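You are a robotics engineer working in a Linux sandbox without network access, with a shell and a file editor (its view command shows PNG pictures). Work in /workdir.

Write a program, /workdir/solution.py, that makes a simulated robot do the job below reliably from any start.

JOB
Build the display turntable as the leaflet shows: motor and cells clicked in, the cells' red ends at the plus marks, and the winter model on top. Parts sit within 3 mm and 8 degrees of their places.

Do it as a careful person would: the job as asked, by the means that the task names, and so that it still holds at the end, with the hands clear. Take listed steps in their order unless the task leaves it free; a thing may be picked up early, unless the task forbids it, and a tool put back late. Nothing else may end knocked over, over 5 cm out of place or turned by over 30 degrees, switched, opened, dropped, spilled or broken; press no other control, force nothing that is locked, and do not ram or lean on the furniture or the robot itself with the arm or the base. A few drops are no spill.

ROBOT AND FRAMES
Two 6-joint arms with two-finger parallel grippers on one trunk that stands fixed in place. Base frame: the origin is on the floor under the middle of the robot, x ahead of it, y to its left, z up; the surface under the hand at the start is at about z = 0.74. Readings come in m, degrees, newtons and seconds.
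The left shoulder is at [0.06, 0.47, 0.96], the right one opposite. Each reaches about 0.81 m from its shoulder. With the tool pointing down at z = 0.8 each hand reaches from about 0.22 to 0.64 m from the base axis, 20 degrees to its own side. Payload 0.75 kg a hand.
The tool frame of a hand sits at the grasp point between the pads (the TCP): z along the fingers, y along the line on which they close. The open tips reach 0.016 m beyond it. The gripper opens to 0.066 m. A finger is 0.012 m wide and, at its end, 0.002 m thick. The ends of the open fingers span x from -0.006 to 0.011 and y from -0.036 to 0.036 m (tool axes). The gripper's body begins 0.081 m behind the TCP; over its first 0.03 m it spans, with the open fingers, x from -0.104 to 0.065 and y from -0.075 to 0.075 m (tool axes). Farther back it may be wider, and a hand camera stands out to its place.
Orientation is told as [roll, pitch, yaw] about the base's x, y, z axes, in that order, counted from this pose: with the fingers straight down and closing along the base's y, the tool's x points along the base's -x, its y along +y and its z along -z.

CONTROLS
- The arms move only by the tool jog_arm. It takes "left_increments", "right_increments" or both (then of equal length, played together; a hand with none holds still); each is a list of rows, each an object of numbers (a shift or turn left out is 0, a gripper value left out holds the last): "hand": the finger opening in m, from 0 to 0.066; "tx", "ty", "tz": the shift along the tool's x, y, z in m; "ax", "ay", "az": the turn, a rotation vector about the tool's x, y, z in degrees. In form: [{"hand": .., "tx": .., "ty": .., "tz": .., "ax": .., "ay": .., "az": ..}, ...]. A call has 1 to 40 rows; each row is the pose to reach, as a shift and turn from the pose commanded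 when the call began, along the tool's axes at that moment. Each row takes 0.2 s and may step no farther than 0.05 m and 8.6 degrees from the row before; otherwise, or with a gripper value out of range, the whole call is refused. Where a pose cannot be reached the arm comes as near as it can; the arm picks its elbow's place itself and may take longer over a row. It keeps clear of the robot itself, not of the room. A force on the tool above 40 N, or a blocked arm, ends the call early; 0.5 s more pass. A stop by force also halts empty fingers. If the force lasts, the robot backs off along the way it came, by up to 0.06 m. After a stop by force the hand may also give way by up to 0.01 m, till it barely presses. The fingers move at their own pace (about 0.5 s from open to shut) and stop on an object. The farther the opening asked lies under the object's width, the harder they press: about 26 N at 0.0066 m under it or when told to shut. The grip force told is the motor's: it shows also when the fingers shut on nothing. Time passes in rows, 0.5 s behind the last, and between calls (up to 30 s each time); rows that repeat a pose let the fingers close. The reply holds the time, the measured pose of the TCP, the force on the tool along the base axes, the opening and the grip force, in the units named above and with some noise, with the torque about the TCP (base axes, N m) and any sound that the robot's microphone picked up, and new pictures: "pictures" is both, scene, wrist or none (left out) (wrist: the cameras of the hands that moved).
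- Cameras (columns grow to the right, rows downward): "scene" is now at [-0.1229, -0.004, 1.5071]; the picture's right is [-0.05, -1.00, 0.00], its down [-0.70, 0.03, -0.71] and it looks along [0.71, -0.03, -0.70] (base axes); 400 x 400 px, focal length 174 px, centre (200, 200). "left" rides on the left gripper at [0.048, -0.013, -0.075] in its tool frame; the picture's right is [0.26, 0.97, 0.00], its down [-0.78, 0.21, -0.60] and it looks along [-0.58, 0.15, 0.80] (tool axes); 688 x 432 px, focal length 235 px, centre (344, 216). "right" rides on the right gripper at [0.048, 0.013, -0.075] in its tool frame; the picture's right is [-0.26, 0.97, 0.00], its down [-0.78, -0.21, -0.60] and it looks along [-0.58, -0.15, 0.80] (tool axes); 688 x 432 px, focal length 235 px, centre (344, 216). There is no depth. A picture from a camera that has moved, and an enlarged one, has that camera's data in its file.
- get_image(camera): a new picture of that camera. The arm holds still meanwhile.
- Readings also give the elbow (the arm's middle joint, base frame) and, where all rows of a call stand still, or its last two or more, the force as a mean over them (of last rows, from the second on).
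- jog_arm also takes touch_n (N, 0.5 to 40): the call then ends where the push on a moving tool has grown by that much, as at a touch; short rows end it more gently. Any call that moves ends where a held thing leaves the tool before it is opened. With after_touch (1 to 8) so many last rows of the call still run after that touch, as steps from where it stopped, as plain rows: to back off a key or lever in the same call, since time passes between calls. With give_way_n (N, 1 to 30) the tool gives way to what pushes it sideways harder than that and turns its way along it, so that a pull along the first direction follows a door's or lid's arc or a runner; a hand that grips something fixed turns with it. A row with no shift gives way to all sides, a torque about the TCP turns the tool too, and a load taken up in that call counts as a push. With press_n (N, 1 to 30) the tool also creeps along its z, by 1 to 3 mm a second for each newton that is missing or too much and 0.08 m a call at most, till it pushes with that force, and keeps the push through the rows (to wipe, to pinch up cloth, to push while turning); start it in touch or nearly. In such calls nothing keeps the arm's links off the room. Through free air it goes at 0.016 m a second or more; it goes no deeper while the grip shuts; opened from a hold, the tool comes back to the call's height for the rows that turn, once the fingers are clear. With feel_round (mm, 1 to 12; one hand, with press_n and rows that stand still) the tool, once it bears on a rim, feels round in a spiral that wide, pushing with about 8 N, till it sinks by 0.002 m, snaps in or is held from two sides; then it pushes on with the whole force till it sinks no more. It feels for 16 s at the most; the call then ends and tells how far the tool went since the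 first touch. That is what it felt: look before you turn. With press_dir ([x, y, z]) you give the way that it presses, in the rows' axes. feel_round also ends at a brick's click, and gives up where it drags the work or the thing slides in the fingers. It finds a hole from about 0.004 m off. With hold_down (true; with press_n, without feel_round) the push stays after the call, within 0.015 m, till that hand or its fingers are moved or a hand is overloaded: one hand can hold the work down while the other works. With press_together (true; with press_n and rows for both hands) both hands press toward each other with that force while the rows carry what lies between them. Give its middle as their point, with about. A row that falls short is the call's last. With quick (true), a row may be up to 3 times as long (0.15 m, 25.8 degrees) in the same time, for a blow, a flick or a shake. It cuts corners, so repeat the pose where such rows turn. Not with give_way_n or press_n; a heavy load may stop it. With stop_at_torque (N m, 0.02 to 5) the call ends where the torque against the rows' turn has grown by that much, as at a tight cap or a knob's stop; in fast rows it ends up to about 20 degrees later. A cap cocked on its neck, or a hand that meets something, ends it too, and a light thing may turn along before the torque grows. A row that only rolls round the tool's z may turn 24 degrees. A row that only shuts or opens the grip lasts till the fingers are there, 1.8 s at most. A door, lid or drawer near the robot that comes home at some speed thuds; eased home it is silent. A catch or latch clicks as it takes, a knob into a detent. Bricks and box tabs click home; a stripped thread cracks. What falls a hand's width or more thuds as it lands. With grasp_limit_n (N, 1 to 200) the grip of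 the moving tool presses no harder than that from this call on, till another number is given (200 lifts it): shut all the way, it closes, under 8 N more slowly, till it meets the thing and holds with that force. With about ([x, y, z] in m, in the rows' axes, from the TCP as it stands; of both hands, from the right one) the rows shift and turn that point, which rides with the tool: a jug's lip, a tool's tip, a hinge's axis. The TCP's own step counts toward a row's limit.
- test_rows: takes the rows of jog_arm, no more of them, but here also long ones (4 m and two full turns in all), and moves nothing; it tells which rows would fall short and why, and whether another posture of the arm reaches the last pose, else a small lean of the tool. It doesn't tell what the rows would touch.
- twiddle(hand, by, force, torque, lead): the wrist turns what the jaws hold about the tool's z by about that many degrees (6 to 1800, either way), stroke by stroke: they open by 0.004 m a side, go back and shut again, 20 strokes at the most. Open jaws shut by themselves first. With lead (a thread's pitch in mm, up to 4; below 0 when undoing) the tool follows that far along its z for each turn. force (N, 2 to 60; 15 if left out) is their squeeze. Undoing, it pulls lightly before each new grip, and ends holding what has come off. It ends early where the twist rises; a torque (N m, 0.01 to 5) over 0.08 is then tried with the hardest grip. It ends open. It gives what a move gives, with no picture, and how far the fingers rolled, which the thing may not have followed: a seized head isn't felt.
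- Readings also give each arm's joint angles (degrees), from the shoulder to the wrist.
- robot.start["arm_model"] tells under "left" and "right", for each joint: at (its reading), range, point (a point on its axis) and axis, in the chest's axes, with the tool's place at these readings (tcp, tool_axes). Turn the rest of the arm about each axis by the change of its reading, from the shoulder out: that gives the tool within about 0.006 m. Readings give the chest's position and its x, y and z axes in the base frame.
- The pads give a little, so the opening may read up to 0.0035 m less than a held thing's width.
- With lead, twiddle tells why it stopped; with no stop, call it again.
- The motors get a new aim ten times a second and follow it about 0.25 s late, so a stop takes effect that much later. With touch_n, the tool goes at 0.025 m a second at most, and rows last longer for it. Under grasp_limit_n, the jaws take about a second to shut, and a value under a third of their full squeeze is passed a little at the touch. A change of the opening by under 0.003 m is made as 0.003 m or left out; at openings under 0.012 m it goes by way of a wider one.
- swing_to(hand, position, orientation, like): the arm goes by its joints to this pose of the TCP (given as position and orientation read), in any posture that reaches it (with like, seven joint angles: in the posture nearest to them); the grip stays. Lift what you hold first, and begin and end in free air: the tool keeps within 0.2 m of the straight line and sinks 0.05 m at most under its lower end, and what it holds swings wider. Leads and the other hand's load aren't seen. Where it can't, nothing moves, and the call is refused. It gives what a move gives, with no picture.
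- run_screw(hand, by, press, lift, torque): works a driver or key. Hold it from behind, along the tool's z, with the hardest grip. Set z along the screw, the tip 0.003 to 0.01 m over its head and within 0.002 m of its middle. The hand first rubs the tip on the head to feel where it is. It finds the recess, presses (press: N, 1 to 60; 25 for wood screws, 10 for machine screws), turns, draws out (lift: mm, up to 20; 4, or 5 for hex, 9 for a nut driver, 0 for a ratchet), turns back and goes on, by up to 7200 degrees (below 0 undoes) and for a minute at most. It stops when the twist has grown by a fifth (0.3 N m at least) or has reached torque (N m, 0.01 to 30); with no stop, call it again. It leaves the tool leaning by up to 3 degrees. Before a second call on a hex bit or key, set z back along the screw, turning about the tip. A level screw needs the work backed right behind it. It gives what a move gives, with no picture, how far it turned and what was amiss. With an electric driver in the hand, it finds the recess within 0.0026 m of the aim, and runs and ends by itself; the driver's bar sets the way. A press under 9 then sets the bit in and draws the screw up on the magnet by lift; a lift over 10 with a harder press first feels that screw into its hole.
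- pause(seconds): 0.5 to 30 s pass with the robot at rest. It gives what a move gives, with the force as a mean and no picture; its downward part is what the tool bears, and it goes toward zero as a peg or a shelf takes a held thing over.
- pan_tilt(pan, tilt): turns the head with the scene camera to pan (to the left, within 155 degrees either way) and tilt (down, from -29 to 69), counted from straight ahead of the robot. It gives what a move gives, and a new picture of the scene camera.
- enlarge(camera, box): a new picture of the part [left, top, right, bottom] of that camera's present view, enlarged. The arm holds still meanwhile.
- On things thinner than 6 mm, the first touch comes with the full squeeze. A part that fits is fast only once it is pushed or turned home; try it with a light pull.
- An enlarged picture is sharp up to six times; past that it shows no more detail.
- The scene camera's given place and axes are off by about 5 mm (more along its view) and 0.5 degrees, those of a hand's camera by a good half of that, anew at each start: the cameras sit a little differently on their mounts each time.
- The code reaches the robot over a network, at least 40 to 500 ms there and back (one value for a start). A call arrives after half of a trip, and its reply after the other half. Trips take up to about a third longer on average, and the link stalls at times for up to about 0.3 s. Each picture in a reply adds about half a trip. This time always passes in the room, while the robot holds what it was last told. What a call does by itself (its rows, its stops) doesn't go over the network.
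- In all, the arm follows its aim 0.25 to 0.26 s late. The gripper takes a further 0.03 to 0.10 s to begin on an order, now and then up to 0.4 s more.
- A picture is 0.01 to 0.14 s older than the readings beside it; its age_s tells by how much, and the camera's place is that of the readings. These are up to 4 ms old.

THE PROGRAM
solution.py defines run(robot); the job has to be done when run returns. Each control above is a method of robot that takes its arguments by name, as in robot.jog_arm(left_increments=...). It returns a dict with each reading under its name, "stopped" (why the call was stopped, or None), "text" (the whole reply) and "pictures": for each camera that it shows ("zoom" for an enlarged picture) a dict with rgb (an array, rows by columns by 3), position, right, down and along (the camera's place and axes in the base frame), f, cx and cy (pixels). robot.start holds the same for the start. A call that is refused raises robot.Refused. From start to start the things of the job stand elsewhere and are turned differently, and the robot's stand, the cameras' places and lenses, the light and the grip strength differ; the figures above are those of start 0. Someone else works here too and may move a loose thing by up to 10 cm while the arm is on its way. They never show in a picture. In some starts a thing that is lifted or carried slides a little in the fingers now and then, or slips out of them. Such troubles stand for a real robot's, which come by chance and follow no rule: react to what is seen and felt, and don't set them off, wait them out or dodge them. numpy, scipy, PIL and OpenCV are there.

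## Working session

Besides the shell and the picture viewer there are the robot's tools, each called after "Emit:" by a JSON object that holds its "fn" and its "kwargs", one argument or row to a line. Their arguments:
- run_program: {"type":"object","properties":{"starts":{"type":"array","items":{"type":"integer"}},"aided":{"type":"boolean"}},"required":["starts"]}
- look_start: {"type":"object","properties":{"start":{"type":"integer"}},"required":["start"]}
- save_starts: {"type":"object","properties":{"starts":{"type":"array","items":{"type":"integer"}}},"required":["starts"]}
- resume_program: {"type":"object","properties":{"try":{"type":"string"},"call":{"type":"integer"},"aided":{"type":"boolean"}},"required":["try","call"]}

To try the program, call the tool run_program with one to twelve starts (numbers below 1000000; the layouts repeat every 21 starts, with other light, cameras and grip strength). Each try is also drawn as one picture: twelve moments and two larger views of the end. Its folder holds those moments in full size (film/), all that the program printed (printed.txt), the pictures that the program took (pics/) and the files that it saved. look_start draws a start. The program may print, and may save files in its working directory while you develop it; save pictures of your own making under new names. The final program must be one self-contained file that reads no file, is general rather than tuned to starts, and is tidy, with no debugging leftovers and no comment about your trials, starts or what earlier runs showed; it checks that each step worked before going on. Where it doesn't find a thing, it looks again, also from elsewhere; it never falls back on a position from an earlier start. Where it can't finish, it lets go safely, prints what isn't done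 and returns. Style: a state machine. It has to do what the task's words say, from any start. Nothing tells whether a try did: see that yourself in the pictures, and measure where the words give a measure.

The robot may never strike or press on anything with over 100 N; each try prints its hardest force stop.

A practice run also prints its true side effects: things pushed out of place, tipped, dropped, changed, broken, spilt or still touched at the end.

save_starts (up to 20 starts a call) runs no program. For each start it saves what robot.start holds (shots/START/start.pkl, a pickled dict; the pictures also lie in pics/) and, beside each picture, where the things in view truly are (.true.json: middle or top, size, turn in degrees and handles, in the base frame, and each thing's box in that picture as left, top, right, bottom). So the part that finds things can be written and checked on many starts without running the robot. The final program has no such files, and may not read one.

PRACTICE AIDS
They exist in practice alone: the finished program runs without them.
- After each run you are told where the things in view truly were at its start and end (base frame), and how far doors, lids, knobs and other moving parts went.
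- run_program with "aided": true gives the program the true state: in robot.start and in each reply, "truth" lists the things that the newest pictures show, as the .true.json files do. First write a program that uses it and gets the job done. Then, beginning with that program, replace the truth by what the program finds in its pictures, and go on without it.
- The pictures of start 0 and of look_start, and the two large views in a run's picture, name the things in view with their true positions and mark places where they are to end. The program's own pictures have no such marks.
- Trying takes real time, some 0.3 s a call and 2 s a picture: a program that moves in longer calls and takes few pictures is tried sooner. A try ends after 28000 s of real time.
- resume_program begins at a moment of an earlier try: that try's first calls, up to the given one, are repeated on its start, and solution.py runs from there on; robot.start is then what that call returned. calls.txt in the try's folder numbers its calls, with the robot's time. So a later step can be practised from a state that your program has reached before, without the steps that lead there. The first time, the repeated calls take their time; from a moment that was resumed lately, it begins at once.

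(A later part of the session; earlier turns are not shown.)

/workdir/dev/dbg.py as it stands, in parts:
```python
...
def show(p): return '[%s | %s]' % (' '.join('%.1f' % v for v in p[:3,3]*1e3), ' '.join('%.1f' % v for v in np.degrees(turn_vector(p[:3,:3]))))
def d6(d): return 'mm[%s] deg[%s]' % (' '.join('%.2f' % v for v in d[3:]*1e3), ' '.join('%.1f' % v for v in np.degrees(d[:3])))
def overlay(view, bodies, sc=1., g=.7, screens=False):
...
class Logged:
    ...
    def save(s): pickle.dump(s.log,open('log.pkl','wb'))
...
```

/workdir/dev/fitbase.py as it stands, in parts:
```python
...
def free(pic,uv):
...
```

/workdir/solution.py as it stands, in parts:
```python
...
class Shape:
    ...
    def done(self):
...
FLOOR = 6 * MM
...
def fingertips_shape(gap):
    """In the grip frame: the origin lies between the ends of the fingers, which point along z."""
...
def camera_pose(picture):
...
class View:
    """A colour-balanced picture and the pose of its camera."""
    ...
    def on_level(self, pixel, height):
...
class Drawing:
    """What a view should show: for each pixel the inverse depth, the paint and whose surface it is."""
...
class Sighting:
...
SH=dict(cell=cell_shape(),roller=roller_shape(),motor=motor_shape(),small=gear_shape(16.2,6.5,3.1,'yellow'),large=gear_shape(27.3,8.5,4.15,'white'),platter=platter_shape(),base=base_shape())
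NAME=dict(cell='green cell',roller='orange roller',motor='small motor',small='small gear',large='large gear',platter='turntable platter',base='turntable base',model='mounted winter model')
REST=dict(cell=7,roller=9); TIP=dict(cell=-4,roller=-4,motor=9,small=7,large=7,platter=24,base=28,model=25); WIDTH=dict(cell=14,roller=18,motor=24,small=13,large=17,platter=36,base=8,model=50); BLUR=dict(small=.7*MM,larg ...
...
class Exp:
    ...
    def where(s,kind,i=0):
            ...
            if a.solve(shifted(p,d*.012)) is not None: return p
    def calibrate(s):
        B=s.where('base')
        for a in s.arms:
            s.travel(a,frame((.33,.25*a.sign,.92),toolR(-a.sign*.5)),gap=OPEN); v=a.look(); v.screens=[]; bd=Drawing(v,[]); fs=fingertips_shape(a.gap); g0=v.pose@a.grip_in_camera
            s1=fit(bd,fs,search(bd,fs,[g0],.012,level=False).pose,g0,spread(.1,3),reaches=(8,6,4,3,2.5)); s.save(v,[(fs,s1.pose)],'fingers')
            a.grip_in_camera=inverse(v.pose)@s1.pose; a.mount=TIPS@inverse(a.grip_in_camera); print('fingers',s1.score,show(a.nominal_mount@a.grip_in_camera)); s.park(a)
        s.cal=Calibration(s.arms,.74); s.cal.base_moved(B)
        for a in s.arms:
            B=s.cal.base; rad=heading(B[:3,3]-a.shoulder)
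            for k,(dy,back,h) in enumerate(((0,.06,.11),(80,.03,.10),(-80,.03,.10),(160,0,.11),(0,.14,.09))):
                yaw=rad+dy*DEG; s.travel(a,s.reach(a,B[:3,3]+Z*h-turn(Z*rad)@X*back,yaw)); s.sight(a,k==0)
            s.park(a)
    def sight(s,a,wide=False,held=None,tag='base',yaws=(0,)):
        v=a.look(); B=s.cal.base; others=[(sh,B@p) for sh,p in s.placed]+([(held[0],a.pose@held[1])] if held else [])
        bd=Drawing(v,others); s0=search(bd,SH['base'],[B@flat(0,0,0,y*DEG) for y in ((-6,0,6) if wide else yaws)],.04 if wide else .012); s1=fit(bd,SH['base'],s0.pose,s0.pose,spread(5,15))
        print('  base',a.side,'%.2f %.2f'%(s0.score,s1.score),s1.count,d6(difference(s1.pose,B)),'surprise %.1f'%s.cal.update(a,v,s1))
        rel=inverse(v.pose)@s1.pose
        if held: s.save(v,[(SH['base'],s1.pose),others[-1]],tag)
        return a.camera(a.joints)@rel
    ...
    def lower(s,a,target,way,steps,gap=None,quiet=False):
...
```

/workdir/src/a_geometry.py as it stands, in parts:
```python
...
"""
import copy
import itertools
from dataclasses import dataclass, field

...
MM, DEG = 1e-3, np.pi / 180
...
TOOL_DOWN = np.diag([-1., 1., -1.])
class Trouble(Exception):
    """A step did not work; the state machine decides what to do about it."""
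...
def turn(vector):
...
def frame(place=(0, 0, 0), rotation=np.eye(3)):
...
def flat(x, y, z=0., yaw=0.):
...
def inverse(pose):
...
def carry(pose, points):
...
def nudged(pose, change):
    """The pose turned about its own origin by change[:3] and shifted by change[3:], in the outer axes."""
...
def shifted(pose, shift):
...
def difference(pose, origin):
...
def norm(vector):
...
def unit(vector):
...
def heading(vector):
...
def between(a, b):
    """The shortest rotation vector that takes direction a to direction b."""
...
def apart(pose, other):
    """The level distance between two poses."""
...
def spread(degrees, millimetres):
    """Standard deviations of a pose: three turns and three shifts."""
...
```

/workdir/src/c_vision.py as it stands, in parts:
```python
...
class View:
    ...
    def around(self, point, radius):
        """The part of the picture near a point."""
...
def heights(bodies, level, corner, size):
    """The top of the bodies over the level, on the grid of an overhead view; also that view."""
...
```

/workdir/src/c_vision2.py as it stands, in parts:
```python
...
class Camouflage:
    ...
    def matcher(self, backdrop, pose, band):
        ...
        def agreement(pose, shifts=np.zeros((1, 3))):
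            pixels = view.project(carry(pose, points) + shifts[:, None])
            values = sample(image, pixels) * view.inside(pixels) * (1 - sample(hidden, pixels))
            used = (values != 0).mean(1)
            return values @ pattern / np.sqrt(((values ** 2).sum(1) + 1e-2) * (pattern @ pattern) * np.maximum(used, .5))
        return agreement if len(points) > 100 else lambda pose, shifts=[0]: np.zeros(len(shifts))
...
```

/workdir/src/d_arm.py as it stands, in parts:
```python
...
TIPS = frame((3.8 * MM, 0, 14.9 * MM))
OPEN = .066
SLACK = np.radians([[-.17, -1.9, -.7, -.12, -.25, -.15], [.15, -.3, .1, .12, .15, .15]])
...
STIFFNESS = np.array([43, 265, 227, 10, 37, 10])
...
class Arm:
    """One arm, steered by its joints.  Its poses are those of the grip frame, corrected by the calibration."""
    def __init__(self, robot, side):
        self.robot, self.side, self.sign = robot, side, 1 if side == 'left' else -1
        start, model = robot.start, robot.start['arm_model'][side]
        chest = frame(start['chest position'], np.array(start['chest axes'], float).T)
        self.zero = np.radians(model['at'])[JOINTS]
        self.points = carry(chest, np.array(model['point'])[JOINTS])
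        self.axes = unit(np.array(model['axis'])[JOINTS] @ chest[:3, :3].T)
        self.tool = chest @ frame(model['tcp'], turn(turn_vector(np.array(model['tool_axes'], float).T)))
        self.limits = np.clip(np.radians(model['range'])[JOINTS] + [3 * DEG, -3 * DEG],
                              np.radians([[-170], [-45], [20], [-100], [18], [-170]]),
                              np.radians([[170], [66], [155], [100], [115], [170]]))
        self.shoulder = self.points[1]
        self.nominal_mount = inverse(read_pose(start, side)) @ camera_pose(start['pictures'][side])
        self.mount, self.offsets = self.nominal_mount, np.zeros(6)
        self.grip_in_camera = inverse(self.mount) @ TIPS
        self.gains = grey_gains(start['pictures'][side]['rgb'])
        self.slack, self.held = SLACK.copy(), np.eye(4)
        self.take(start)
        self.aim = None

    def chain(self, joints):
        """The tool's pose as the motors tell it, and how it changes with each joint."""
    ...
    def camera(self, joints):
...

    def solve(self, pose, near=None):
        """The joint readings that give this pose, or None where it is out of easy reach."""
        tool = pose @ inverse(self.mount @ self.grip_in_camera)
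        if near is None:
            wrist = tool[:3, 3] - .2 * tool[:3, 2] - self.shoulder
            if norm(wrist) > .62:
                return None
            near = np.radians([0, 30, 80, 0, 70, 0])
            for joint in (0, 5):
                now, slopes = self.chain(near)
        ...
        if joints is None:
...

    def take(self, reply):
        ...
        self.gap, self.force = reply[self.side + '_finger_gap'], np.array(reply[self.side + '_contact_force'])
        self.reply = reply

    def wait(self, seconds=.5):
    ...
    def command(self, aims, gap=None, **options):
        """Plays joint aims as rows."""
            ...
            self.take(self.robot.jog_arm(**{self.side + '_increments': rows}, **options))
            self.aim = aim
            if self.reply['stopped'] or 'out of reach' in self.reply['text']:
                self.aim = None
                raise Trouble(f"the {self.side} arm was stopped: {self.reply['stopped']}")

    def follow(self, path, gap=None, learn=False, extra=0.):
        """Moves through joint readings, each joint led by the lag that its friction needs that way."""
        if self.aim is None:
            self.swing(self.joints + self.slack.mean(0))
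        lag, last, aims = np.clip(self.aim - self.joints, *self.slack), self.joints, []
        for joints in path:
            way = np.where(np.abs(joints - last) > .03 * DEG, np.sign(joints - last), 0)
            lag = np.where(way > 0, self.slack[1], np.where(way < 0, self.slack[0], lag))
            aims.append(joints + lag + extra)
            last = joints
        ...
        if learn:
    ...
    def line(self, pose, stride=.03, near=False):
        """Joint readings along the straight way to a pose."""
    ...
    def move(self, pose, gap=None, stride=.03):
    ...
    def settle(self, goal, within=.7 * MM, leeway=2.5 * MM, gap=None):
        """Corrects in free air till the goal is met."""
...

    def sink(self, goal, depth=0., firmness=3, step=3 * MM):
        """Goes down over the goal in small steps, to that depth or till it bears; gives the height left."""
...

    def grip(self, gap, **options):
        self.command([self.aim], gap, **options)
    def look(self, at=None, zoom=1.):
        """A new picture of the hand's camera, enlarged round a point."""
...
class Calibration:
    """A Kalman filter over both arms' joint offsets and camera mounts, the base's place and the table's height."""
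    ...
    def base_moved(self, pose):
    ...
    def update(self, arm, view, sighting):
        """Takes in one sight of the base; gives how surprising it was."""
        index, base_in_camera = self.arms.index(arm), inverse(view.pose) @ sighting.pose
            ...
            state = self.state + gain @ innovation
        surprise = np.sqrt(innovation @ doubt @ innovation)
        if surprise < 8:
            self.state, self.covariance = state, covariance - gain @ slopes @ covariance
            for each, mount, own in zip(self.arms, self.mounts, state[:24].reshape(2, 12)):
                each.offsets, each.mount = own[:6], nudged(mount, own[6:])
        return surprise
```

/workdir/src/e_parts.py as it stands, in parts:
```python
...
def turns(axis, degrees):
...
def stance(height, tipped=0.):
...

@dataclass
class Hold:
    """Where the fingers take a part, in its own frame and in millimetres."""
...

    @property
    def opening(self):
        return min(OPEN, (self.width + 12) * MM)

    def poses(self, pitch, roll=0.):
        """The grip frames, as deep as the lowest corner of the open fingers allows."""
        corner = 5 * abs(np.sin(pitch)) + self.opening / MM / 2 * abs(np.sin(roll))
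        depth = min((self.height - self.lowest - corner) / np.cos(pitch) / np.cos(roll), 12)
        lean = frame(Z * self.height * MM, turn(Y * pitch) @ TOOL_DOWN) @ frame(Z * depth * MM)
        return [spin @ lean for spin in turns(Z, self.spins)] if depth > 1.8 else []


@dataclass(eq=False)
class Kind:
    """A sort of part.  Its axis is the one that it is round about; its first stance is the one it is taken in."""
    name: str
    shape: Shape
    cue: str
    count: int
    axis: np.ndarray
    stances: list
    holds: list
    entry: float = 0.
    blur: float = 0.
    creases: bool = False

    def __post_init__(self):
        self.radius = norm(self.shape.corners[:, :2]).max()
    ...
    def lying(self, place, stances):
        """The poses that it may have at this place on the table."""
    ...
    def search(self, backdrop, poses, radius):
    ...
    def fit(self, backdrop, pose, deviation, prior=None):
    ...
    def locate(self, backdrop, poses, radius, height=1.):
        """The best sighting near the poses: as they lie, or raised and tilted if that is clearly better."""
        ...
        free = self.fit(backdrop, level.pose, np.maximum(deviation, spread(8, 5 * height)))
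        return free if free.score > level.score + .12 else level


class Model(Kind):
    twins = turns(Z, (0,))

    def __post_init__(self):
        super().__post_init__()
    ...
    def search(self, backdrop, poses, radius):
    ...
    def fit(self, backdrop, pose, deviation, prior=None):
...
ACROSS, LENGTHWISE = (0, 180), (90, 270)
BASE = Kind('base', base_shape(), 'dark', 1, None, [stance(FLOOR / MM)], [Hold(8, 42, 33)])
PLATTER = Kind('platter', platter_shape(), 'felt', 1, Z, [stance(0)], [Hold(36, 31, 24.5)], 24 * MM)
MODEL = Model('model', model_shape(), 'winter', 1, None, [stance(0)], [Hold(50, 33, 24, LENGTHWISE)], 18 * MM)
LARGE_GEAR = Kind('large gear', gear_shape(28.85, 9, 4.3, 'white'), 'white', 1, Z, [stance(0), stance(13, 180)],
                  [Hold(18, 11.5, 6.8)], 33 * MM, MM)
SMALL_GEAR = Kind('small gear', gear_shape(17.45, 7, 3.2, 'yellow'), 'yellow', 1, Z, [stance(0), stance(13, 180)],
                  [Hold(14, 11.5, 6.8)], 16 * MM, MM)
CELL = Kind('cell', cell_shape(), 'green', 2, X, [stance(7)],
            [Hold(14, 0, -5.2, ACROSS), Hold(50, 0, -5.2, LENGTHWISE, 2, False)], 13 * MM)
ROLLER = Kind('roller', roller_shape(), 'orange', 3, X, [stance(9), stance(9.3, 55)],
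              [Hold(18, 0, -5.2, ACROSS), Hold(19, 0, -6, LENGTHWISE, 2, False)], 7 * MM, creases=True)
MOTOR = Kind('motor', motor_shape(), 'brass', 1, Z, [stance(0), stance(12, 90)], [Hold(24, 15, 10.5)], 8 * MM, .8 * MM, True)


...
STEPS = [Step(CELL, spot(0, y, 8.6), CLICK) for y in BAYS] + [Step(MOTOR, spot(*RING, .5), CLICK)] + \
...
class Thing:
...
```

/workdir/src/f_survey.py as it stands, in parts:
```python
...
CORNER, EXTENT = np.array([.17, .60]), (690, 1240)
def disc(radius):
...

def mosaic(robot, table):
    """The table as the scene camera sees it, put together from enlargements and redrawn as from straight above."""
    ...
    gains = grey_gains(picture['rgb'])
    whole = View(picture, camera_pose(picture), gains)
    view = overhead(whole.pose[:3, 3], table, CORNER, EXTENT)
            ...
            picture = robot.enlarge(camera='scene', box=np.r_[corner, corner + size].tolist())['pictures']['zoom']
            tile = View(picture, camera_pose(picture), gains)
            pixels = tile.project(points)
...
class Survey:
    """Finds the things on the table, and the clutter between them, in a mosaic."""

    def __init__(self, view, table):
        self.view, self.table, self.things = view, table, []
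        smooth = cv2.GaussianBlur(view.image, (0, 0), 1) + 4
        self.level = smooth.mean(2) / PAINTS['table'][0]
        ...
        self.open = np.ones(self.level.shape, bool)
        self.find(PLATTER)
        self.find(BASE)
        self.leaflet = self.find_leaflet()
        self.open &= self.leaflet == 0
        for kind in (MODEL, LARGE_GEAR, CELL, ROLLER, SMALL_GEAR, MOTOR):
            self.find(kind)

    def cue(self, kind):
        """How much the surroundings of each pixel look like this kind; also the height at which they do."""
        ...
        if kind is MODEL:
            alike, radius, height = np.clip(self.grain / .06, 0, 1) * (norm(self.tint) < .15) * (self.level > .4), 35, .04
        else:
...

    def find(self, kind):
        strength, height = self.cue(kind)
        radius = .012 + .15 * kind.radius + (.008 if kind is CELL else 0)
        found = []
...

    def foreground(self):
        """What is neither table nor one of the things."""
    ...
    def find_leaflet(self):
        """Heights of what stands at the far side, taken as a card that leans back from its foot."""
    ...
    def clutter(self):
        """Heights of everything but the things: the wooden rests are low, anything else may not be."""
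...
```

```bash
cd /workdir; sed -i "s/np.maximum(used, .5))/np.maximum(used, .8))/" src/c_vision2.py
python3 - <<'E'
p='/workdir/src/f_survey.py'; s=open(p).read()
s=s.replace("radius = .012 + .15 * kind.radius + (.008 if kind is CELL else 0)","radius = {MODEL: .048, BASE: .025, PLATTER: .025, CELL: .022}.get(kind, .014)")
s=s.replace("(self.level > .4), 35, .04","(self.level > .4), 35, .03")
open(p,'w').write(s)
E
python3 /tmp/t.py 0 1 2 3 4 5 6 7 8 9 | cut -c1-70
```

```text
0 8 11 11 1.3 8.9 [-4. -8.] pla 1.00/2 bas 0.96/1 mod 0.82/1 lar 0.92/
1 8 11 11 1.2 6.6 [ 5. -2.] pla 1.00/2 bas 0.99/1 mod 1.00/7 lar 0.96/
2 8 11 11 1.2 10.5 [-4. -1.] pla 1.00/5 bas 0.89/1 mod 0.84/9 lar 0.95
3 8 11 11 1.1 5.8 [-2. -8.] pla 1.00/4 bas 0.98/5 mod 0.95/1 lar 0.99/
4 8 11 11 1.2 6.5 [-18. -12.] pla 0.95/5 bas 0.88/2 mod 0.98/6 lar 0.9
5 8 11 11 1.2 5.6 [13. -3.] pla 1.00/4 bas 0.97/2 mod 0.93/6 lar 0.95/
6 7 11 11 1.1 11.3 [ 8. -7.] pla 1.00/4 bas 0.99/1 mod 0.80/5 lar 1.00
7 8 11 11 1.3 5.1 [ 3. 12.] pla 1.00/1 bas 0.99/3 mod 0.99/4 lar 0.99/
8 8 11 11 1.2 6.1 [-6. -8.] pla 1.00/5 bas 0.99/3 mod 0.89/6 lar 0.90/
9 8 11 11 1.2 6.0 [-5. -0.] pla 1.00/8 bas 0.99/7 mod 0.94/4 lar 0.92/
```

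```bash
cd /workdir; grep -n -E "down|gripped|lifted|base down" runs/016_start4/printed.txt | head -6 | cut -c1-200; sed -n '/===== motor/,/===== large/p' runs/016_start4/printed.txt | cut -c1-190 | tail -24; grep -n "heard\|snap" runs/016_start4/printed.txt | cut -c1-220
```

```text
14:    down 11 calls mm[0.05 -0.26 -1.36] deg[-0.8 0.7 -0.0] lag [ 0.05 -2.47 -0.07 -0.08 -0.16  0.16] F [-1.9 -1.4 -2. ] gap 0.0201 right joints allow a turn about the tool's z of: [170.0, -170.0]
15:    gripped mm[0.46 -0.58 -1.18] deg[-0.9 0.6 -0.0] lag [ 0.06 -2.47 -0.04  0.03 -0.2   0.14] F [ 0.5 -0.4  0.4] gap 0.0075 right joints allow a turn about the tool's z of: [170.0, -170.0]
16:    lifted mm[-5.23 -7.46 -20.05] deg[-1.6 1.3 -0.0] lag [ 0.13 -3.89 -0.46  0.1   0.1   0.17] F [ 7.7  9.8 -4. ] gap 0.0075 right joints allow a turn about the tool's z of: [170.0, -170.0]
17:    base down mm[-0.24 -2.08 -1.32] deg[-0.4 0.0 -0.1] lag [-0.04  0.35 -0.52  0.15 -1.22 -0.19] F [ -6.1 -11.   13.8] gap 0.0075 right joints allow a turn about the tool's z of: [150.0, -190.0]
23:    down 7 calls mm[0.18 0.35 -0.31] deg[-0.1 -0.3 -0.1] lag [-0.14 -0.3  -0.25 -0.06  0.31  0.2 ] F [ 0.9 -1.5  2. ] gap 0.0258 left joints allow a turn about the tool's z of: [60.0, -290.0]
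24:    gripped mm[-0.66 0.69 -0.60] deg[0.0 -0.1 -0.1] lag [-0.15 -0.32 -0.27 -0.07  0.13  0.19] F [-1.6  0.8  4. ] gap 0.0129 left joints allow a turn about the tool's z of: [60.0, -290.0]
  inhand motor 0.55 278 mm[-1.51 0.31 0.52] deg[-2.1 -0.7 0.6] gap 0.0224
  base left 0.59 0.87 552 mm[-0.30 -0.48 0.75] deg[-0.1 0.0 0.4] surprise 3.0
    settled True 5 mm[-0.46 0.19 11.19] deg[-0.0 0.1 -0.0] lag [-0.03 -2.07 -0.58 -0.23 -0.11  0.3 ] F [ 1.4 -2.4 -3.5] gap 0.0224 left joints allow a turn about the tool's z of: [120.0, -23
  inhand motor 0.64 276 mm[-0.15 0.50 0.45] deg[-1.7 0.3 0.7] gap 0.0224
  base left 0.59 0.89 546 mm[-0.28 -0.29 0.36] deg[-0.0 -0.1 0.3] surprise 2.2
    settled True 0 mm[0.57 -0.40 10.77] deg[-0.2 -1.4 -0.7] lag [ 0.04 -2.2  -0.29 -0.37 -0.3   0.5 ] F [ 1.4 -2.4 -3.5] gap 0.0224 left joints allow a turn about the tool's z of: [120.0, -2
      step mm[-0.65 1.43 5.32] deg[-0.5 -0.4 -0.1] lag [-0.17 -0.33 -0.62  0.28  0.26  0.08] F [-1.2  2.1  0.8] gap 0.0224 left joints allow a turn about the tool's z of: [120.0, -230.0]
      step mm[0.22 0.29 2.39] deg[-0.8 -0.6 0.0] lag [-0.14 -0.2  -0.65  0.3  -0.    0.28] F [-0.4 -0.3  1.2] gap 0.0224 left joints allow a turn about the tool's z of: [120.0, -230.0]
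      step mm[0.26 0.50 -0.21] deg[-0.8 -0.5 0.2] lag [-0.07 -0.18 -0.62  0.24 -0.14  0.16] F [-2.4  2.4  3.9] gap 0.0224 left joints allow a turn about the tool's z of: [120.0, -230.0]
      step mm[0.61 0.18 -0.31] deg[-0.8 -0.6 0.3] lag [ 0.18  0.09 -0.58  0.29 -0.31 -0.35] F [0.3 1.9 4.3] gap 0.0224 left joints allow a turn about the tool's z of: [120.0, -230.0]
      step mm[0.78 0.14 -0.62] deg[-0.9 -0.6 0.1] lag [ 0.23  0.39 -0.6   0.21 -0.18 -0.03] F [-4.2  6.7  9.9] gap 0.0224 left joints allow a turn about the tool's z of: [120.0, -230.0]
      step mm[0.82 0.31 -0.61] deg[-0.7 -0.4 0.1] lag [ 0.27  0.59 -0.34 -0.25 -0.59  0.08] F [-5.4  7.6 14.3] gap 0.0224 left joints allow a turn about the tool's z of: [120.0, -230.0]
      step mm[0.93 0.33 -0.68] deg[-0.5 -0.6 0.1] lag [ 0.14  0.94 -0.19  0.12 -0.43  0.01] F [-4.6  6.6 18.4] gap 0.0224 left joints allow a turn about the tool's z of: [120.0, -230.0]
    press 10 mm[0.75 0.48 -0.57] deg[-0.4 -0.6 0.0] lag [-0.08 -0.05  0.28 -0.27  0.03  0.08] F [-1.   0.9  9.4] gap 0.0224 left joints allow a turn about the tool's z of: [120.0, -230.0]
    press 15 mm[0.81 0.59 -0.75] deg[-0.1 -0.9 -0.3] lag [-0.19  0.46  0.62 -0.13  0.11 -0.02] F [ 1.9 -3.7 14.4] gap 0.0224 left joints allow a turn about the tool's z of: [120.0, -230.0]
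    press 20 mm[0.79 0.83 -0.83] deg[-0.0 -1.2 -0.9] lag [-0.17  1.14  0.72 -0.26  0.36  0.33] F [ 2.7 -4.6 16.9] gap 0.0224 left joints allow a turn about the tool's z of: [120.0, -230.0]
    press 25 mm[0.79 0.71 -1.30] deg[0.2 -1.6 -1.3] lag [-0.23  1.56  1.21 -0.17  0.31  0.11] F [ 3.4 -4.5 22.6] gap 0.0224 left joints allow a turn about the tool's z of: [120.0, -230.0]
    press 30 mm[0.89 0.90 -1.37] deg[0.4 -2.0 -1.4] lag [-0.21  2.2   1.45 -0.06  0.36 -0.27] F [ 3.2 -5.  31.1] gap 0.0224 left joints allow a turn about the tool's z of: [120.0, -230.0]
    relaxed mm[0.64 0.78 -1.07] deg[0.4 -2.1 -1.4] lag [-0.27 -0.12 -0.04  0.01  0.26 -0.18] F [-1.  -1.1  8.5] gap 0.0224 left joints allow a turn about the tool's z of: [120.0, -230.0]
  inhand motor 0.62 276 mm[0.05 0.14 0.16] deg[-0.6 0.5 -0.3] gap 0.0224
    opened mm[1.01 0.51 -0.86] deg[0.4 -2.2 -1.5] lag [-0.32 -0.16  0.09  0.19  0.19 -0.23] F [ 0.6 -1.7  0.6] gap 0.0326 left joints allow a turn about the tool's z of: [120.0, -230.0]
  base left 0.66 0.90 618 mm[-0.46 -0.31 0.19] deg[-0.1 -0.0 0.2] surprise 1.7
  SEATED motor 0.68 mm[2.18 -0.59 -0.72] deg[-2.2 -4.7 0.3]
===== large 228
37:      step mm[-0.55 -0.73 2.07] deg[-0.6 -0.2 -0.2] lag [-0.27 -0.17 -0.05 -0.19 -0.55  0.36] F [-1.2  0.   7. ] gap 0.0129 left joints allow a turn about the tool's z of: [130.0, -210.0] heard: snap
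```

```bash
cd /workdir; python3 - <<'E'
import pickle,numpy as np
log=pickle.load(open('runs/016_start4/log.pkl','rb'))
on=0
for i,(n,k,r) in enumerate(log):
    if 'right_finger_gap' in r and r['right_finger_gap']<.01:
        print(i,n,len(k.get('right_increments',[])),np.round(r['right_position'],4),r['right_orientation'],r['right_contact_force'],r['right_wrist_torque'],r['right_joint angles'],[t['centre'] for t in r.get('truth',[]) if 'base' in t['name']])
E
```

```text
63 jog_arm 1 [ 0.469  -0.0108  0.7897] [-3.0, -8.6, 49.3] [0.5, -0.4, 0.4] [0.12, -0.04, -0.02] [49.3, 61.4, 0.0, 41.1, -3.2, 69.0, 1.0] [[0.468, -0.015, 0.768]]
64 jog_arm 6 [ 0.4643 -0.0167  0.7895] [-3.1, -6.6, 49.2] [7.7, 9.8, -4.0] [0.15, -0.16, 0.04] [49.3, 61.1, 0.0, 41.4, -3.3, 70.9, 1.1] [[0.463, -0.021, 0.768]]
65 jog_arm 13 [0.317  0.0174 0.7957] [-3.0, -7.8, 50.1] [4.3, 9.7, -8.3] [-0.1, 0.04, -0.04] [63.9, 46.1, 0.0, 70.0, -5.6, 57.2, 16.8] [[0.317, 0.013, 0.775]]
66 jog_arm 3 [0.3202 0.0164 0.7889] [-2.8, -8.0, 49.7] [-2.1, -5.2, 6.9] [-0.19, 0.29, -0.01] [63.5, 46.8, 0.0, 70.2, -5.5, 56.1, 16.8] [[0.32, 0.012, 0.768]]
67 jog_arm 3 [0.3204 0.0165 0.7889] [-2.8, -8.2, 49.8] [-6.0, -10.9, 12.9] [-0.13, 0.27, -0.03] [63.5, 46.7, 0.0, 70.3, -5.6, 55.9, 16.8] [[0.32, 0.012, 0.768]]
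68 jog_arm 3 [0.3206 0.0169 0.7888] [-2.8, -8.5, 49.8] [-6.0, -11.0, 13.4] [-0.27, 0.31, 0.0] [63.6, 46.6, 0.0, 70.5, -5.8, 55.5, 16.9] [[0.32, 0.013, 0.768]]
69 jog_arm 2 [0.3214 0.0184 0.7886] [-2.8, -8.9, 49.8] [-6.1, -11.0, 13.8] [-0.12, 0.26, 0.04] [63.6, 46.7, 0.0, 70.5, -5.9, 55.0, 17.0] [[0.321, 0.014, 0.768]]
```

```bash
cd /workdir; python3 - <<'E'
p='/workdir/src/d_arm.py'; s=open(p).read()
s=s.replace("self.slack, self.held = SLACK.copy(), np.eye(4)\n","self.slack, self.held, self.load = SLACK.copy(), np.eye(4), 0.\n")
s=s.replace('''            self.aim = aim
            if self.reply['stopped'] or 'out of reach' in self.reply['text']:
                self.aim = None
                raise Trouble(f"the {self.side} arm was stopped: {self.reply['stopped']}")
''','''            self.aim = aim
            if self.reply['stopped']:
                self.aim = self.joints
                raise Trouble(f"the {self.side} arm was stopped: {self.reply['stopped']}")
            if 'out of reach' in self.reply['text']:
                self.aim = None
                raise Trouble(f'the {self.side} arm fell short')

    def lead(self, joints, force):
        """How far the soft joints' aims must lie ahead for the hand to bear this weight."""
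        return self.chain(joints)[1][5] * force / STIFFNESS
''')
s=s.replace('''        lag, last, aims = np.clip(self.aim - self.joints, *self.slack), self.joints, []
''','''        lag, last, aims = np.clip(self.aim - self.joints - self.lead(self.joints, self.load), *self.slack), self.joints, []
''')
s=s.replace("aims.append(joints + lag + extra)","aims.append(joints + lag + extra + self.lead(joints, self.load))")
a=s.index("    def sink("); b=s.index("    def grip(")
s=s[:a]+'''    def rise(self, height):
        """Goes straight up to this height of the fingers' end, or as far as the arm reaches; learns what it carries."""
        for _ in range(4):
            pose = self.pose
            steps = np.arange(height - pose[2, 3], 4 * MM, -5 * MM)
            goal = next((shifted(pose, Z * step) for step in steps if self.solve(shifted(pose, Z * step), self.joints) is not None), None)
            if goal is None:
                return
            self.follow(self.line(goal, .008, near=True))
            if self.load and goal[2, 3] - self.pose[2, 3] > 5 * MM:
                self.load = min(self.load + 2, 10)

    def sink(self, goal, depth=0., firmness=3, step=3 * MM, free=np.inf):
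        """Goes down over the goal in small steps, to that depth or till it bears; gives the height left.

        Above the height that is free, it gets back in line before each step."""
        stalls, patience = 0, 12
        for _ in range(60):
            miss = self.miss(goal)
            height = miss[5]
            if height < 1 * MM - depth or stalls > firmness:
                break
            if height > free and patience and norm(miss[3:5]) > .8 * MM:
                self.nudge(shifted(goal, Z * height), 2 * MM)
                patience -= 1
                continue
            self.nudge(shifted(goal, Z * max(height - step, -depth)), .5 * MM, learn=False, extra=np.eye(6)[1] * stalls * .3 * DEG)
            stalls = stalls + 1 if height - self.miss(goal)[5] < .6 * MM else max(stalls - 1, 0)
        return self.miss(goal)[5]

    def press(self, force):
        """Pushes straight down from where it stands, by leading each joint as far as its share of the push bends it."""
        self.command(np.linspace(self.aim, self.joints + self.slack.mean(0) + self.lead(self.joints, -force), 5)[1:])

    def relax(self):
        self.follow([self.joints])

'''+s[b:]
s=s.replace('''        self.reply = reply
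''','''        self.reply, self.clicked = reply, self.clicked or any(word in str(reply.get('heard')) for word in ('snap', 'click'))
''').replace("        self.take(start)\n        self.aim = None","        self.aim, self.clicked = None, False\n        self.take(start)")
s=s.replace('''    def solve(self, pose, near=None):''','''    def stretch(self, pose):
        """The distance from the shoulder to the wrist at this pose."""
        return norm(pose[:3, 3] - .215 * pose[:3, 2] - self.shoulder)

    def solve(self, pose, near=None):''')
open(p,'w').write(s)

p='/workdir/src/e_parts.py'; s=open(p).read()
s=s.replace('''        return [spin @ lean for spin in turns(Z, self.spins)] if depth > 1.8 else []
''','''        return [spin @ lean for spin in turns(Z, self.spins)] if depth > 1.8 else []


@dataclass
class Grip:
    """A hold with the hand leaning in one way, and the turns of the part that it serves for."""
    hold: Hold
    pose: np.ndarray
    twins: list
    pitch: float
    cost: float
''')
s=s.replace('''    entry: float = 0.
    blur''','''    entry: float = 0.
    weight: float = 0.
    blur''')
s=s.replace('''    @property
    def twins(self):
        """Turns that leave the part as it is, as far as they matter to the hand."""
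        return turns(Z, range(0, 360, 15)) if self.axis is Z else turns(X, (0, -8, 8, -16, 16))
''','''    @property
    def twins(self):
        """Turns that leave the part as it is, as far as they matter to the hand."""
        if self.axis is X:
            return turns(X, (0, -8, 8, -16, 16))
        return turns(Z, range(0, 360, 15) if self.axis is Z else (0,))

    @property
    def grips(self):
        grips = []
        for hold, pitch, roll in itertools.product(self.holds, range(-40, 41, 8), (0, 8, 16) if self.axis is X else (0,)):
            twins = turns(X, {roll, -roll}) if self.axis is X else self.twins
            cost = hold.cost + (abs(pitch) + 1.5 * roll) / 10 + (pitch / 25) ** 2
            grips += [Grip(hold, pose, twins, pitch, cost) for pose in hold.poses(pitch * DEG, roll * DEG)]
        return sorted(grips, key=lambda grip: grip.cost)

    def tidied(self, pose):
        """The same pose with the part's z as near to upright as a turn about its axis gets it."""
        return pose @ frame(rotation=turn(X * np.arctan2(-pose[2, 1], pose[2, 2]))) if self.axis is X else pose
''')
s=s.replace('''class Model(Kind):
    twins = turns(Z, (0,))

''','''class Model(Kind):
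''')
s=s.replace("[Hold(8, 42, 33)])","[Hold(8, 42, 33, range(0, 360, 20))], weight=4)")
s=s.replace("[Hold(36, 31, 24.5)], 24 * MM)","[Hold(36, 31, 24.5)], 24 * MM, 1.5)")
s=s.replace("[stance(0)], [Hold(50, 33, 24, LENGTHWISE)], 18 * MM)","[stance(0)],\n              [Hold(50, 33, 24, LENGTHWISE), Hold(54, 33, 24, (70, 110, 250, 290), 6, False)], 18 * MM, .5)")
s=s.replace("33 * MM, MM)","33 * MM, blur=MM)").replace("16 * MM, MM)","16 * MM, blur=MM)").replace("[Hold(24, 15, 10.5)], 8 * MM, .8 * MM, True)","[Hold(24, 15, 10.5)],\n             8 * MM, blur=.8 * MM, creases=True)")
s=s.replace("        return free if free.score > level.score + .12 else level\n","        best = free if free.score > level.score + .12 else level\n        return Sighting(self.tidied(best.pose), best.score)\n")
open(p,'w').write(s)

p='/workdir/src/f_survey.py'; s=open(p).read()
s=s.replace("def mosaic(robot, table):","def mosaic(robot, table, correction):")
s=s.replace("whole = View(picture, camera_pose(picture), gains)","whole = View(picture, shifted(camera_pose(picture), correction), gains)")
s=s.replace("tile = View(picture, camera_pose(picture), gains)","tile = View(picture, shifted(camera_pose(picture), correction), gains)")
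s=s.replace('''    def __init__(self, view, table):
        self.view, self.table, self.things = view, table, []
''','''    def __init__(self, view, table, done, doubted):
        self.view, self.table, self.doubted, self.things, self.base = view, table, doubted, [], None
''')
s=s.replace('''        self.find(PLATTER)
        self.find(BASE)
        self.leaflet = self.find_leaflet()
        self.open &= self.leaflet == 0
        for kind in (MODEL, LARGE_GEAR, CELL, ROLLER, SMALL_GEAR, MOTOR):
            self.find(kind)
''','''        self.find(PLATTER, 1)
        covered = any(step.kind is PLATTER for step in done)
        self.base = None if covered else next(iter(self.find(BASE, 1)), None)
        self.leaflet = self.find_leaflet()
        self.open &= self.leaflet == 0
        if self.base:
            self.things.remove(self.base)
            self.open |= self.silhouette(self.base)
            self.seated = [Thing(step.kind, self.base.pose @ step.seat) for step in done]
            for thing in self.seated:
                self.open &= ~self.silhouette(thing, 3)
        for kind in (MODEL, LARGE_GEAR, CELL, ROLLER, SMALL_GEAR, MOTOR):
            self.find(kind, kind.count - sum(step.kind is kind for step in done))
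        if self.base:
            self.open &= ~self.silhouette(self.base)

    def silhouette(self, thing, margin=1):
        return cv2.dilate((Drawing(self.view, [thing.body]).nearness > 0).astype(np.uint8), disc(margin)) > 0

    def ground(self, place):
        """The height of what a thing at this place lies on."""
        in_base = self.base and norm(place[:2] - self.base.pose[:2, 3]) < BASE.radius - .008
        return self.table + FLOOR * bool(in_base)
''')
s=s.replace("self.view, self.table, self.doubted, self.things, self.base = view, table, doubted, [], None","self.view, self.table, self.doubted = view, table, doubted\n        self.things, self.seated, self.base = [], [], None")
a=s.index("    def find(self, kind):"); b=s.index("    def foreground")
s=s[:a]+'''    def find(self, kind, count):
        """Tries the likeliest spots for so many things of a kind, and keeps those whose shape fits best."""
        if not count:
            return []
        strength, height = self.cue(kind)
        radius = {MODEL: .048, BASE: .025, PLATTER: .025, CELL: .022}.get(kind, .014)
        known = [thing.body for thing in self.things + self.seated + [self.base] if thing]
        found, kept = [], []
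        for _ in range(count + 5):
            _, best, _, pixel = cv2.minMaxLoc(strength)
            if best < .12 or sum(thing.score > .8 for thing in kept) >= count:
                break
            cv2.circle(strength, pixel, int(min(kind.radius / MM + 5, 22 + .6 * kind.radius / MM)), 0, -1)
            ground = self.ground(self.view.on_level(np.array(pixel), self.table + FLOOR + height))
            place = self.view.on_level(np.array(pixel), ground + height) - Z * height
            backdrop = Drawing(self.view.around(place + Z * height, kind.radius + radius + .035), known)
            sighting = kind.recognise(backdrop, place, radius)
            doubts = sum(other is kind and norm(where[:2] - sighting.pose[:2, 3]) < .015 for other, where in self.doubted)
            found.append(Thing(kind, sighting.pose, sighting.score - .1 * doubts))
            kept = []
            for thing in sorted(found, key=lambda thing: -thing.score):
                if thing.score > .5 and len(kept) < count and all(norm(thing.middle - other.middle) > .012 for other in kept):
                    kept.append(thing)
        for thing in kept:
            self.things.append(thing)
            self.open &= ~self.silhouette(thing)
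        return kept

'''+s[b:]
open(p,'w').write(s)
p='/workdir/src/e_parts.py'; s=open(p).read()
s=s.replace('''        return Sighting(self.tidied(best.pose), best.score)
''','''        return Sighting(self.tidied(best.pose), best.score)

    def recognise(self, backdrop, place, radius):
        """The best sighting near a place on the ground, in whatever stance."""
        proper = self.locate(backdrop, self.lying(place, self.stances[:1]), radius)
        if proper.score > .85 or len(self.stances) == 1:
            return proper
        tumbled = self.locate(backdrop, self.lying(place, self.stances[1:]), radius)
        return tumbled if tumbled.score > proper.score + .1 else proper
''')
open(p,'w').write(s)
E
cat > src/g_plan.py <<'E'


# ---------------------------------------------------------------- planning

def hand_cloud(gap):
    """Points on the outside of the hand in the grip frame; those of its body lie a little beyond it."""
    points = []
    for back in (0, 3, 6, 10, 15, 21, 28, 36, 45, 60, 76):
        low, high = -5 - .355 * back, 5 + min(.2 * back, 11)
        for x, share in zip(np.linspace(low, high, 5 + back // 6), np.linspace(0, 1, 5 + back // 6)):
            points += [(x, side * (gap / MM / 2 + y), -back) for side in (1, -1)
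                       for y in (.1 * back, 1.5 + (.28 + .17 * share) * back)]
    for (low, high), half, back in (((-38, 22), 62, 70), ((25, 72), 36, 72), ((-110, 64), 77, 88)):
        points += [(x, y, -back) for x in np.linspace(low, high, 8) for y in np.linspace(-half, half, 9)]
    return np.array(points) * MM


class Relief:
    """The heights of what stands on the table, widened by several margins (in millimetres)."""

    def __init__(self, things, clutter, table):
        self.tops = np.maximum(heights([thing.body for thing in things], table, CORNER, EXTENT)[0], clutter)
        self.widened = {margin: table + cv2.dilate(self.tops, disc(margin)) for margin in (1, 3, 6)}
        self.widened[18] = table + cv2.dilate(self.tops, np.ones((37, 37)))

    @staticmethod
    def at(layer, points):
        columns, rows = np.clip(np.round((points[:, :2] - CORNER) * (1, -1) / MM).astype(int), 0, np.array(EXTENT) - 1).T
        return layer[rows, columns]

    def room(self, points, margin):
        """How far the lowest of the points is above what lies under it."""
        return (points[:, 2] - self.at(self.widened[margin], points)).min()

    def tightness(self, points):
        return next((cost for margin, cost in ((6, 0), (3, 1.5), (1, 5)) if self.room(points, margin) > .5 * MM), np.inf)

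    def spots(self, xs, ys):
        """Places on a grid, and the distance from each to the nearest thing."""
        places = np.array([(x, y, 0) for x in xs for y in ys])
        return places, self.at(cv2.distanceTransform((self.tops < 2 * MM).astype(np.uint8), cv2.DIST_L2, 5), places) * MM


def easiest(arm, poses, gap, relief, offset=0., limit=np.inf):
    """Of these poses of the hand the one that the arm takes with the most ease and room: its cost and index."""
    cloud, best = hand_cloud(gap), (limit, None)
    for stretch, index in sorted((arm.stretch(pose), index) for index, pose in enumerate(poses)):
        pose, cost = poses[index], max(stretch - .55, 0) / .025 + max(.3 - stretch, 0) / .025
        if stretch > .593 or cost >= best[0]:
            continue
        cost += relief.tightness(carry(pose, cloud) + offset)
        joints = arm.solve(pose) if cost < best[0] else None
        if joints is not None and arm.solve(shifted(pose, Z * .05), joints) is not None:
            spare = np.minimum(joints - arm.limits[:, 0], arm.limits[:, 1] - joints)
            cost += abs(joints[5]) / 5 + np.maximum(1 - spare / (10 * DEG), 0).sum() * 2
            if cost < best[0]:
                best = cost, index
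    return best if best[1] is not None else (np.inf, None)


@dataclass
class Plan:
    """How one arm takes a thing to one of its targets."""
    cost: float
    arm: Arm
    grip: Grip
    pick: np.ndarray


def plan_move(arms, thing, targets, seating, before, after, offset=0.):
    """The cheapest plan, or None; the reliefs show what is round the thing before and after the move."""
    best = None
    for grip, arm in itertools.product(thing.kind.grips, arms):
        limit = (best.cost if best else np.inf) - grip.cost
        if limit <= 0:
            break
        if seating and not (grip.hold.fits_seat and abs(grip.pitch) <= 24):
            continue
        picks = [thing.pose @ twin @ grip.pose for twin in grip.twins]
        pick_cost, index = easiest(arm, picks, grip.hold.opening, before, offset, limit)
        if index is None:
            continue
        release = (grip.hold.width + 7) * MM
        place_cost, place = easiest(arm, [target @ grip.pose for target in targets], release, after, 0., limit - pick_cost)
        if place is not None:
            best = Plan(grip.cost + pick_cost + place_cost, arm, grip, picks[index])
    return best
E
cat > src/h_builder.py <<'E'


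# ---------------------------------------------------------------- the state machine

class State(enum.Enum):
    SURVEY, CALIBRATE, CHOOSE, FETCH, SET_DOWN, SEAT, CHECK, INSPECT, RECOVER, GIVE_UP, DONE = range(11)


@dataclass
class Job:
    """A thing to be taken to its step's seat or, without a step, to a spot on the table."""
    thing: Thing
    plan: Plan
    step: Step = None
    spot: np.ndarray = None
    gripped: bool = False


def spot_poses(thing, spot):
    """The ways in which a thing may be set down at a spot; the base keeps its direction."""
    yaws = [heading(thing.pose[:3, 0])] if thing.kind is BASE else np.radians(range(0, 360, 15))
    return [flat(*spot, yaw) @ thing.kind.stances[0] for yaw in yaws]


class Builder:
    def __init__(self, robot):
        self.robot = robot
        self.left, self.right = self.arms = [Arm(robot, side) for side in ('left', 'right')]
        self.calibration = Calibration(self.arms, .74)
        self.correction, self.calibrated = np.zeros(3), False
        self.loose, self.clutter, self.doubted = [], 0., []
        self.done, self.inspected, self.job, self.troubles = [], False, None, 0

    def run(self):
        state = State.SURVEY
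        while state is not State.DONE:
            try:
                state = getattr(self, state.name.lower())()
            except (Trouble, self.robot.Refused) as trouble:
                print(f'{state.name.lower()}: {trouble}')
                self.troubles += 1
                state = State.DONE if state is State.GIVE_UP else State.RECOVER if self.troubles < 25 else State.GIVE_UP

    # What is known

    @property
    def table(self):
        return self.calibration.table

    def seated(self, base=None):
        base = self.calibration.base if base is None else base
        return [Thing(step.kind, base @ step.seat) for step in self.done]

    def relief(self, without=()):
        things = self.loose + self.seated() + [Thing(BASE, self.calibration.base)]
        return Relief([thing for thing in things if thing not in without and thing.kind not in without], self.clutter, self.table)

    def carried(self, arm):
        job = self.job
        return [Thing(job.thing.kind, arm.pose @ arm.held)] if job and job.gripped and job.plan.arm is arm else []

    # Moving about

    def park(self, arm):
        pose = frame((.28, .5 * arm.sign, 1.03), TOOL_DOWN)
        if arm.aim is None and arm.pose[2, 3] > .93:
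            arm.swing(arm.solve(pose))
        elif norm(arm.pose[:3, 3] - pose[:3, 3]) > .04:
            self.cross(arm, pose)

    def travel(self, arm, pose, gap=None):
        self.park(self.right if arm is self.left else self.left)
        self.cross(arm, pose, gap)

    def cross(self, arm, pose, gap=None):
        """Up, across over everything on the way, and down to the pose."""
        relief, cloud = self.relief(without=[thing.kind for thing in self.carried(arm) if thing.kind is BASE]), hand_cloud(OPEN)
        for thing in self.carried(arm):
            corners = carry(arm.held, thing.kind.shape.corners)
            cloud = np.r_[cloud, corners, (corners + arm.held[:3, 3]) / 2]
        way = [arm.camera(joints) @ arm.grip_in_camera for joints in [arm.joints] + arm.line(pose)]
        level = min(max(each[2, 3] - relief.room(carry(each, cloud), 18) for each in way) + .018, self.table + .17)
        arm.rise(level)
        above = next((shifted(pose, Z * step) for step in np.arange(level - pose[2, 3], 4 * MM, -5 * MM)
                      if arm.solve(shifted(pose, Z * step)) is not None), None)
        if above is not None:
            arm.move(above, gap)
        arm.move(pose, gap, .03 if above is None else .01)

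    def viewpoint(self, arm, target, swing, back, height):
        """A pose from which the hand's camera sees the target, or None."""
        outward = unit((target - arm.shoulder) * (1, 1, 0))
        back = max(back, (target - arm.shoulder) @ outward - .64)
        swing = np.clip(swing, -50, 50) if back > .09 else swing
        relief, cloud = self.relief(), hand_cloud(OPEN)
        for lean in range(0, 33, 4):
            facing = turn(np.cross(outward, Z) * lean * DEG) @ turn(Z * (heading(outward) + swing * DEG)) @ TOOL_DOWN
            pose = frame(target + Z * height - outward * back, facing)
            if arm.stretch(pose) < .585 and arm.solve(pose) is not None and relief.room(carry(pose, cloud), 18) > .015:
                return pose
        return None

    # Looking with the hands

    def sight_base(self, arm):
        """Fits the base in the hand's view, feeds the calibration, and gives its pose as this hand sees it."""
        view, base = arm.look(), self.calibration.base
        for radius, yaws in ((.012, (0,)), (.045, range(-24, 25, 6))):
            backdrop = Drawing(view, [thing.body for thing in self.seated() * (radius < .02) + self.carried(arm)])
            pose = search(backdrop, BASE.shape, [base @ twist for twist in turns(Z, yaws)], radius).pose
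            for _ in range(2):
                backdrop = Drawing(view, [thing.body for thing in self.seated(pose) + self.carried(arm)])
                sighting = fit(backdrop, BASE.shape, pose, pose, spread(5, 15))
                pose = sighting.pose
            if sighting.score > .7 and sighting.count > 100:
                break
        else:
            raise Trouble('the base is not where it was')
        if not self.calibration.update(arm, view, sighting):
            self.calibration.base_moved(pose)
            self.calibration.update(arm, view, sighting)
        return arm.camera(arm.joints) @ inverse(view.pose) @ pose

    def look_round_base(self, arm):
        for swing, back, height in ((0, .06, .11), (80, .03, .1), (-80, .03, .1), (160, 0, .11), (0, .14, .09)):
            pose = self.viewpoint(arm, self.calibration.base[:3, 3], swing, back, height)
            if pose is not None:
                self.travel(arm, pose, OPEN)
                self.sight_base(arm)

    def sight_fingers(self, arm):
        """Finds the fingers' ends in the hand's own view, and with them how its camera is mounted."""
        for yaw in (0, -50, 50):
            self.travel(arm, frame((.3, .35 * arm.sign, .96), turn(Z * yaw * DEG) @ TOOL_DOWN), OPEN)
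            view, shape = arm.look(), fingertips_shape(arm.gap)
            view.screens = []
            backdrop, expected = Drawing(view, []), view.pose @ arm.grip_in_camera
            start = search(backdrop, shape, [expected], .012, level=False).pose
            sighting = fit(backdrop, shape, start, expected, spread(.1, 3), reaches=(8, 6, 4, 3, 2.5))
            if sighting.score > .7:
                arm.grip_in_camera = inverse(view.pose) @ sighting.pose
                arm.mount = TIPS @ inverse(arm.grip_in_camera)
                return
        raise Trouble(f'the {arm.side} fingers are not seen')

    def close_view(self, arm, thing, margin):
        """A view enlarged on a thing, so far that it and a margin round it just fit."""
        distance = norm(thing.middle - arm.camera(arm.joints)[:3, 3])
        view = arm.look(thing.middle, np.clip(.85 * distance / (thing.kind.radius + margin), 1, 3))
        return view

    def sight_loose(self, arm, thing, radius):
        """The pose of a thing that is expected within the radius of where it was seen."""
        kind, view = thing.kind, self.close_view(arm, thing, radius + .01)
        if kind is BASE:
            return self.sight_base(arm)
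        backdrop = Drawing(view, [(BASE.shape, self.calibration.base)] + [other.body for other in self.seated()])
        swings = (0,) if kind.axis is Z else range(-36, 37, 12) if radius > .01 else (0,)
        sighting = kind.locate(backdrop, [nudged(thing.pose, np.r_[Z * swing * DEG, 0, 0, 0]) for swing in swings], radius)
        if sighting.score < kind.plain:
            ground = thing.pose[:3, 3] * (1, 1, 0) + Z * self.ground(thing.pose)
            sighting = max(sighting, kind.recognise(backdrop, ground, radius), key=lambda each: each.score)
        if sighting.score < .55:
            self.doubted.append((kind, thing.pose[:3, 3]))
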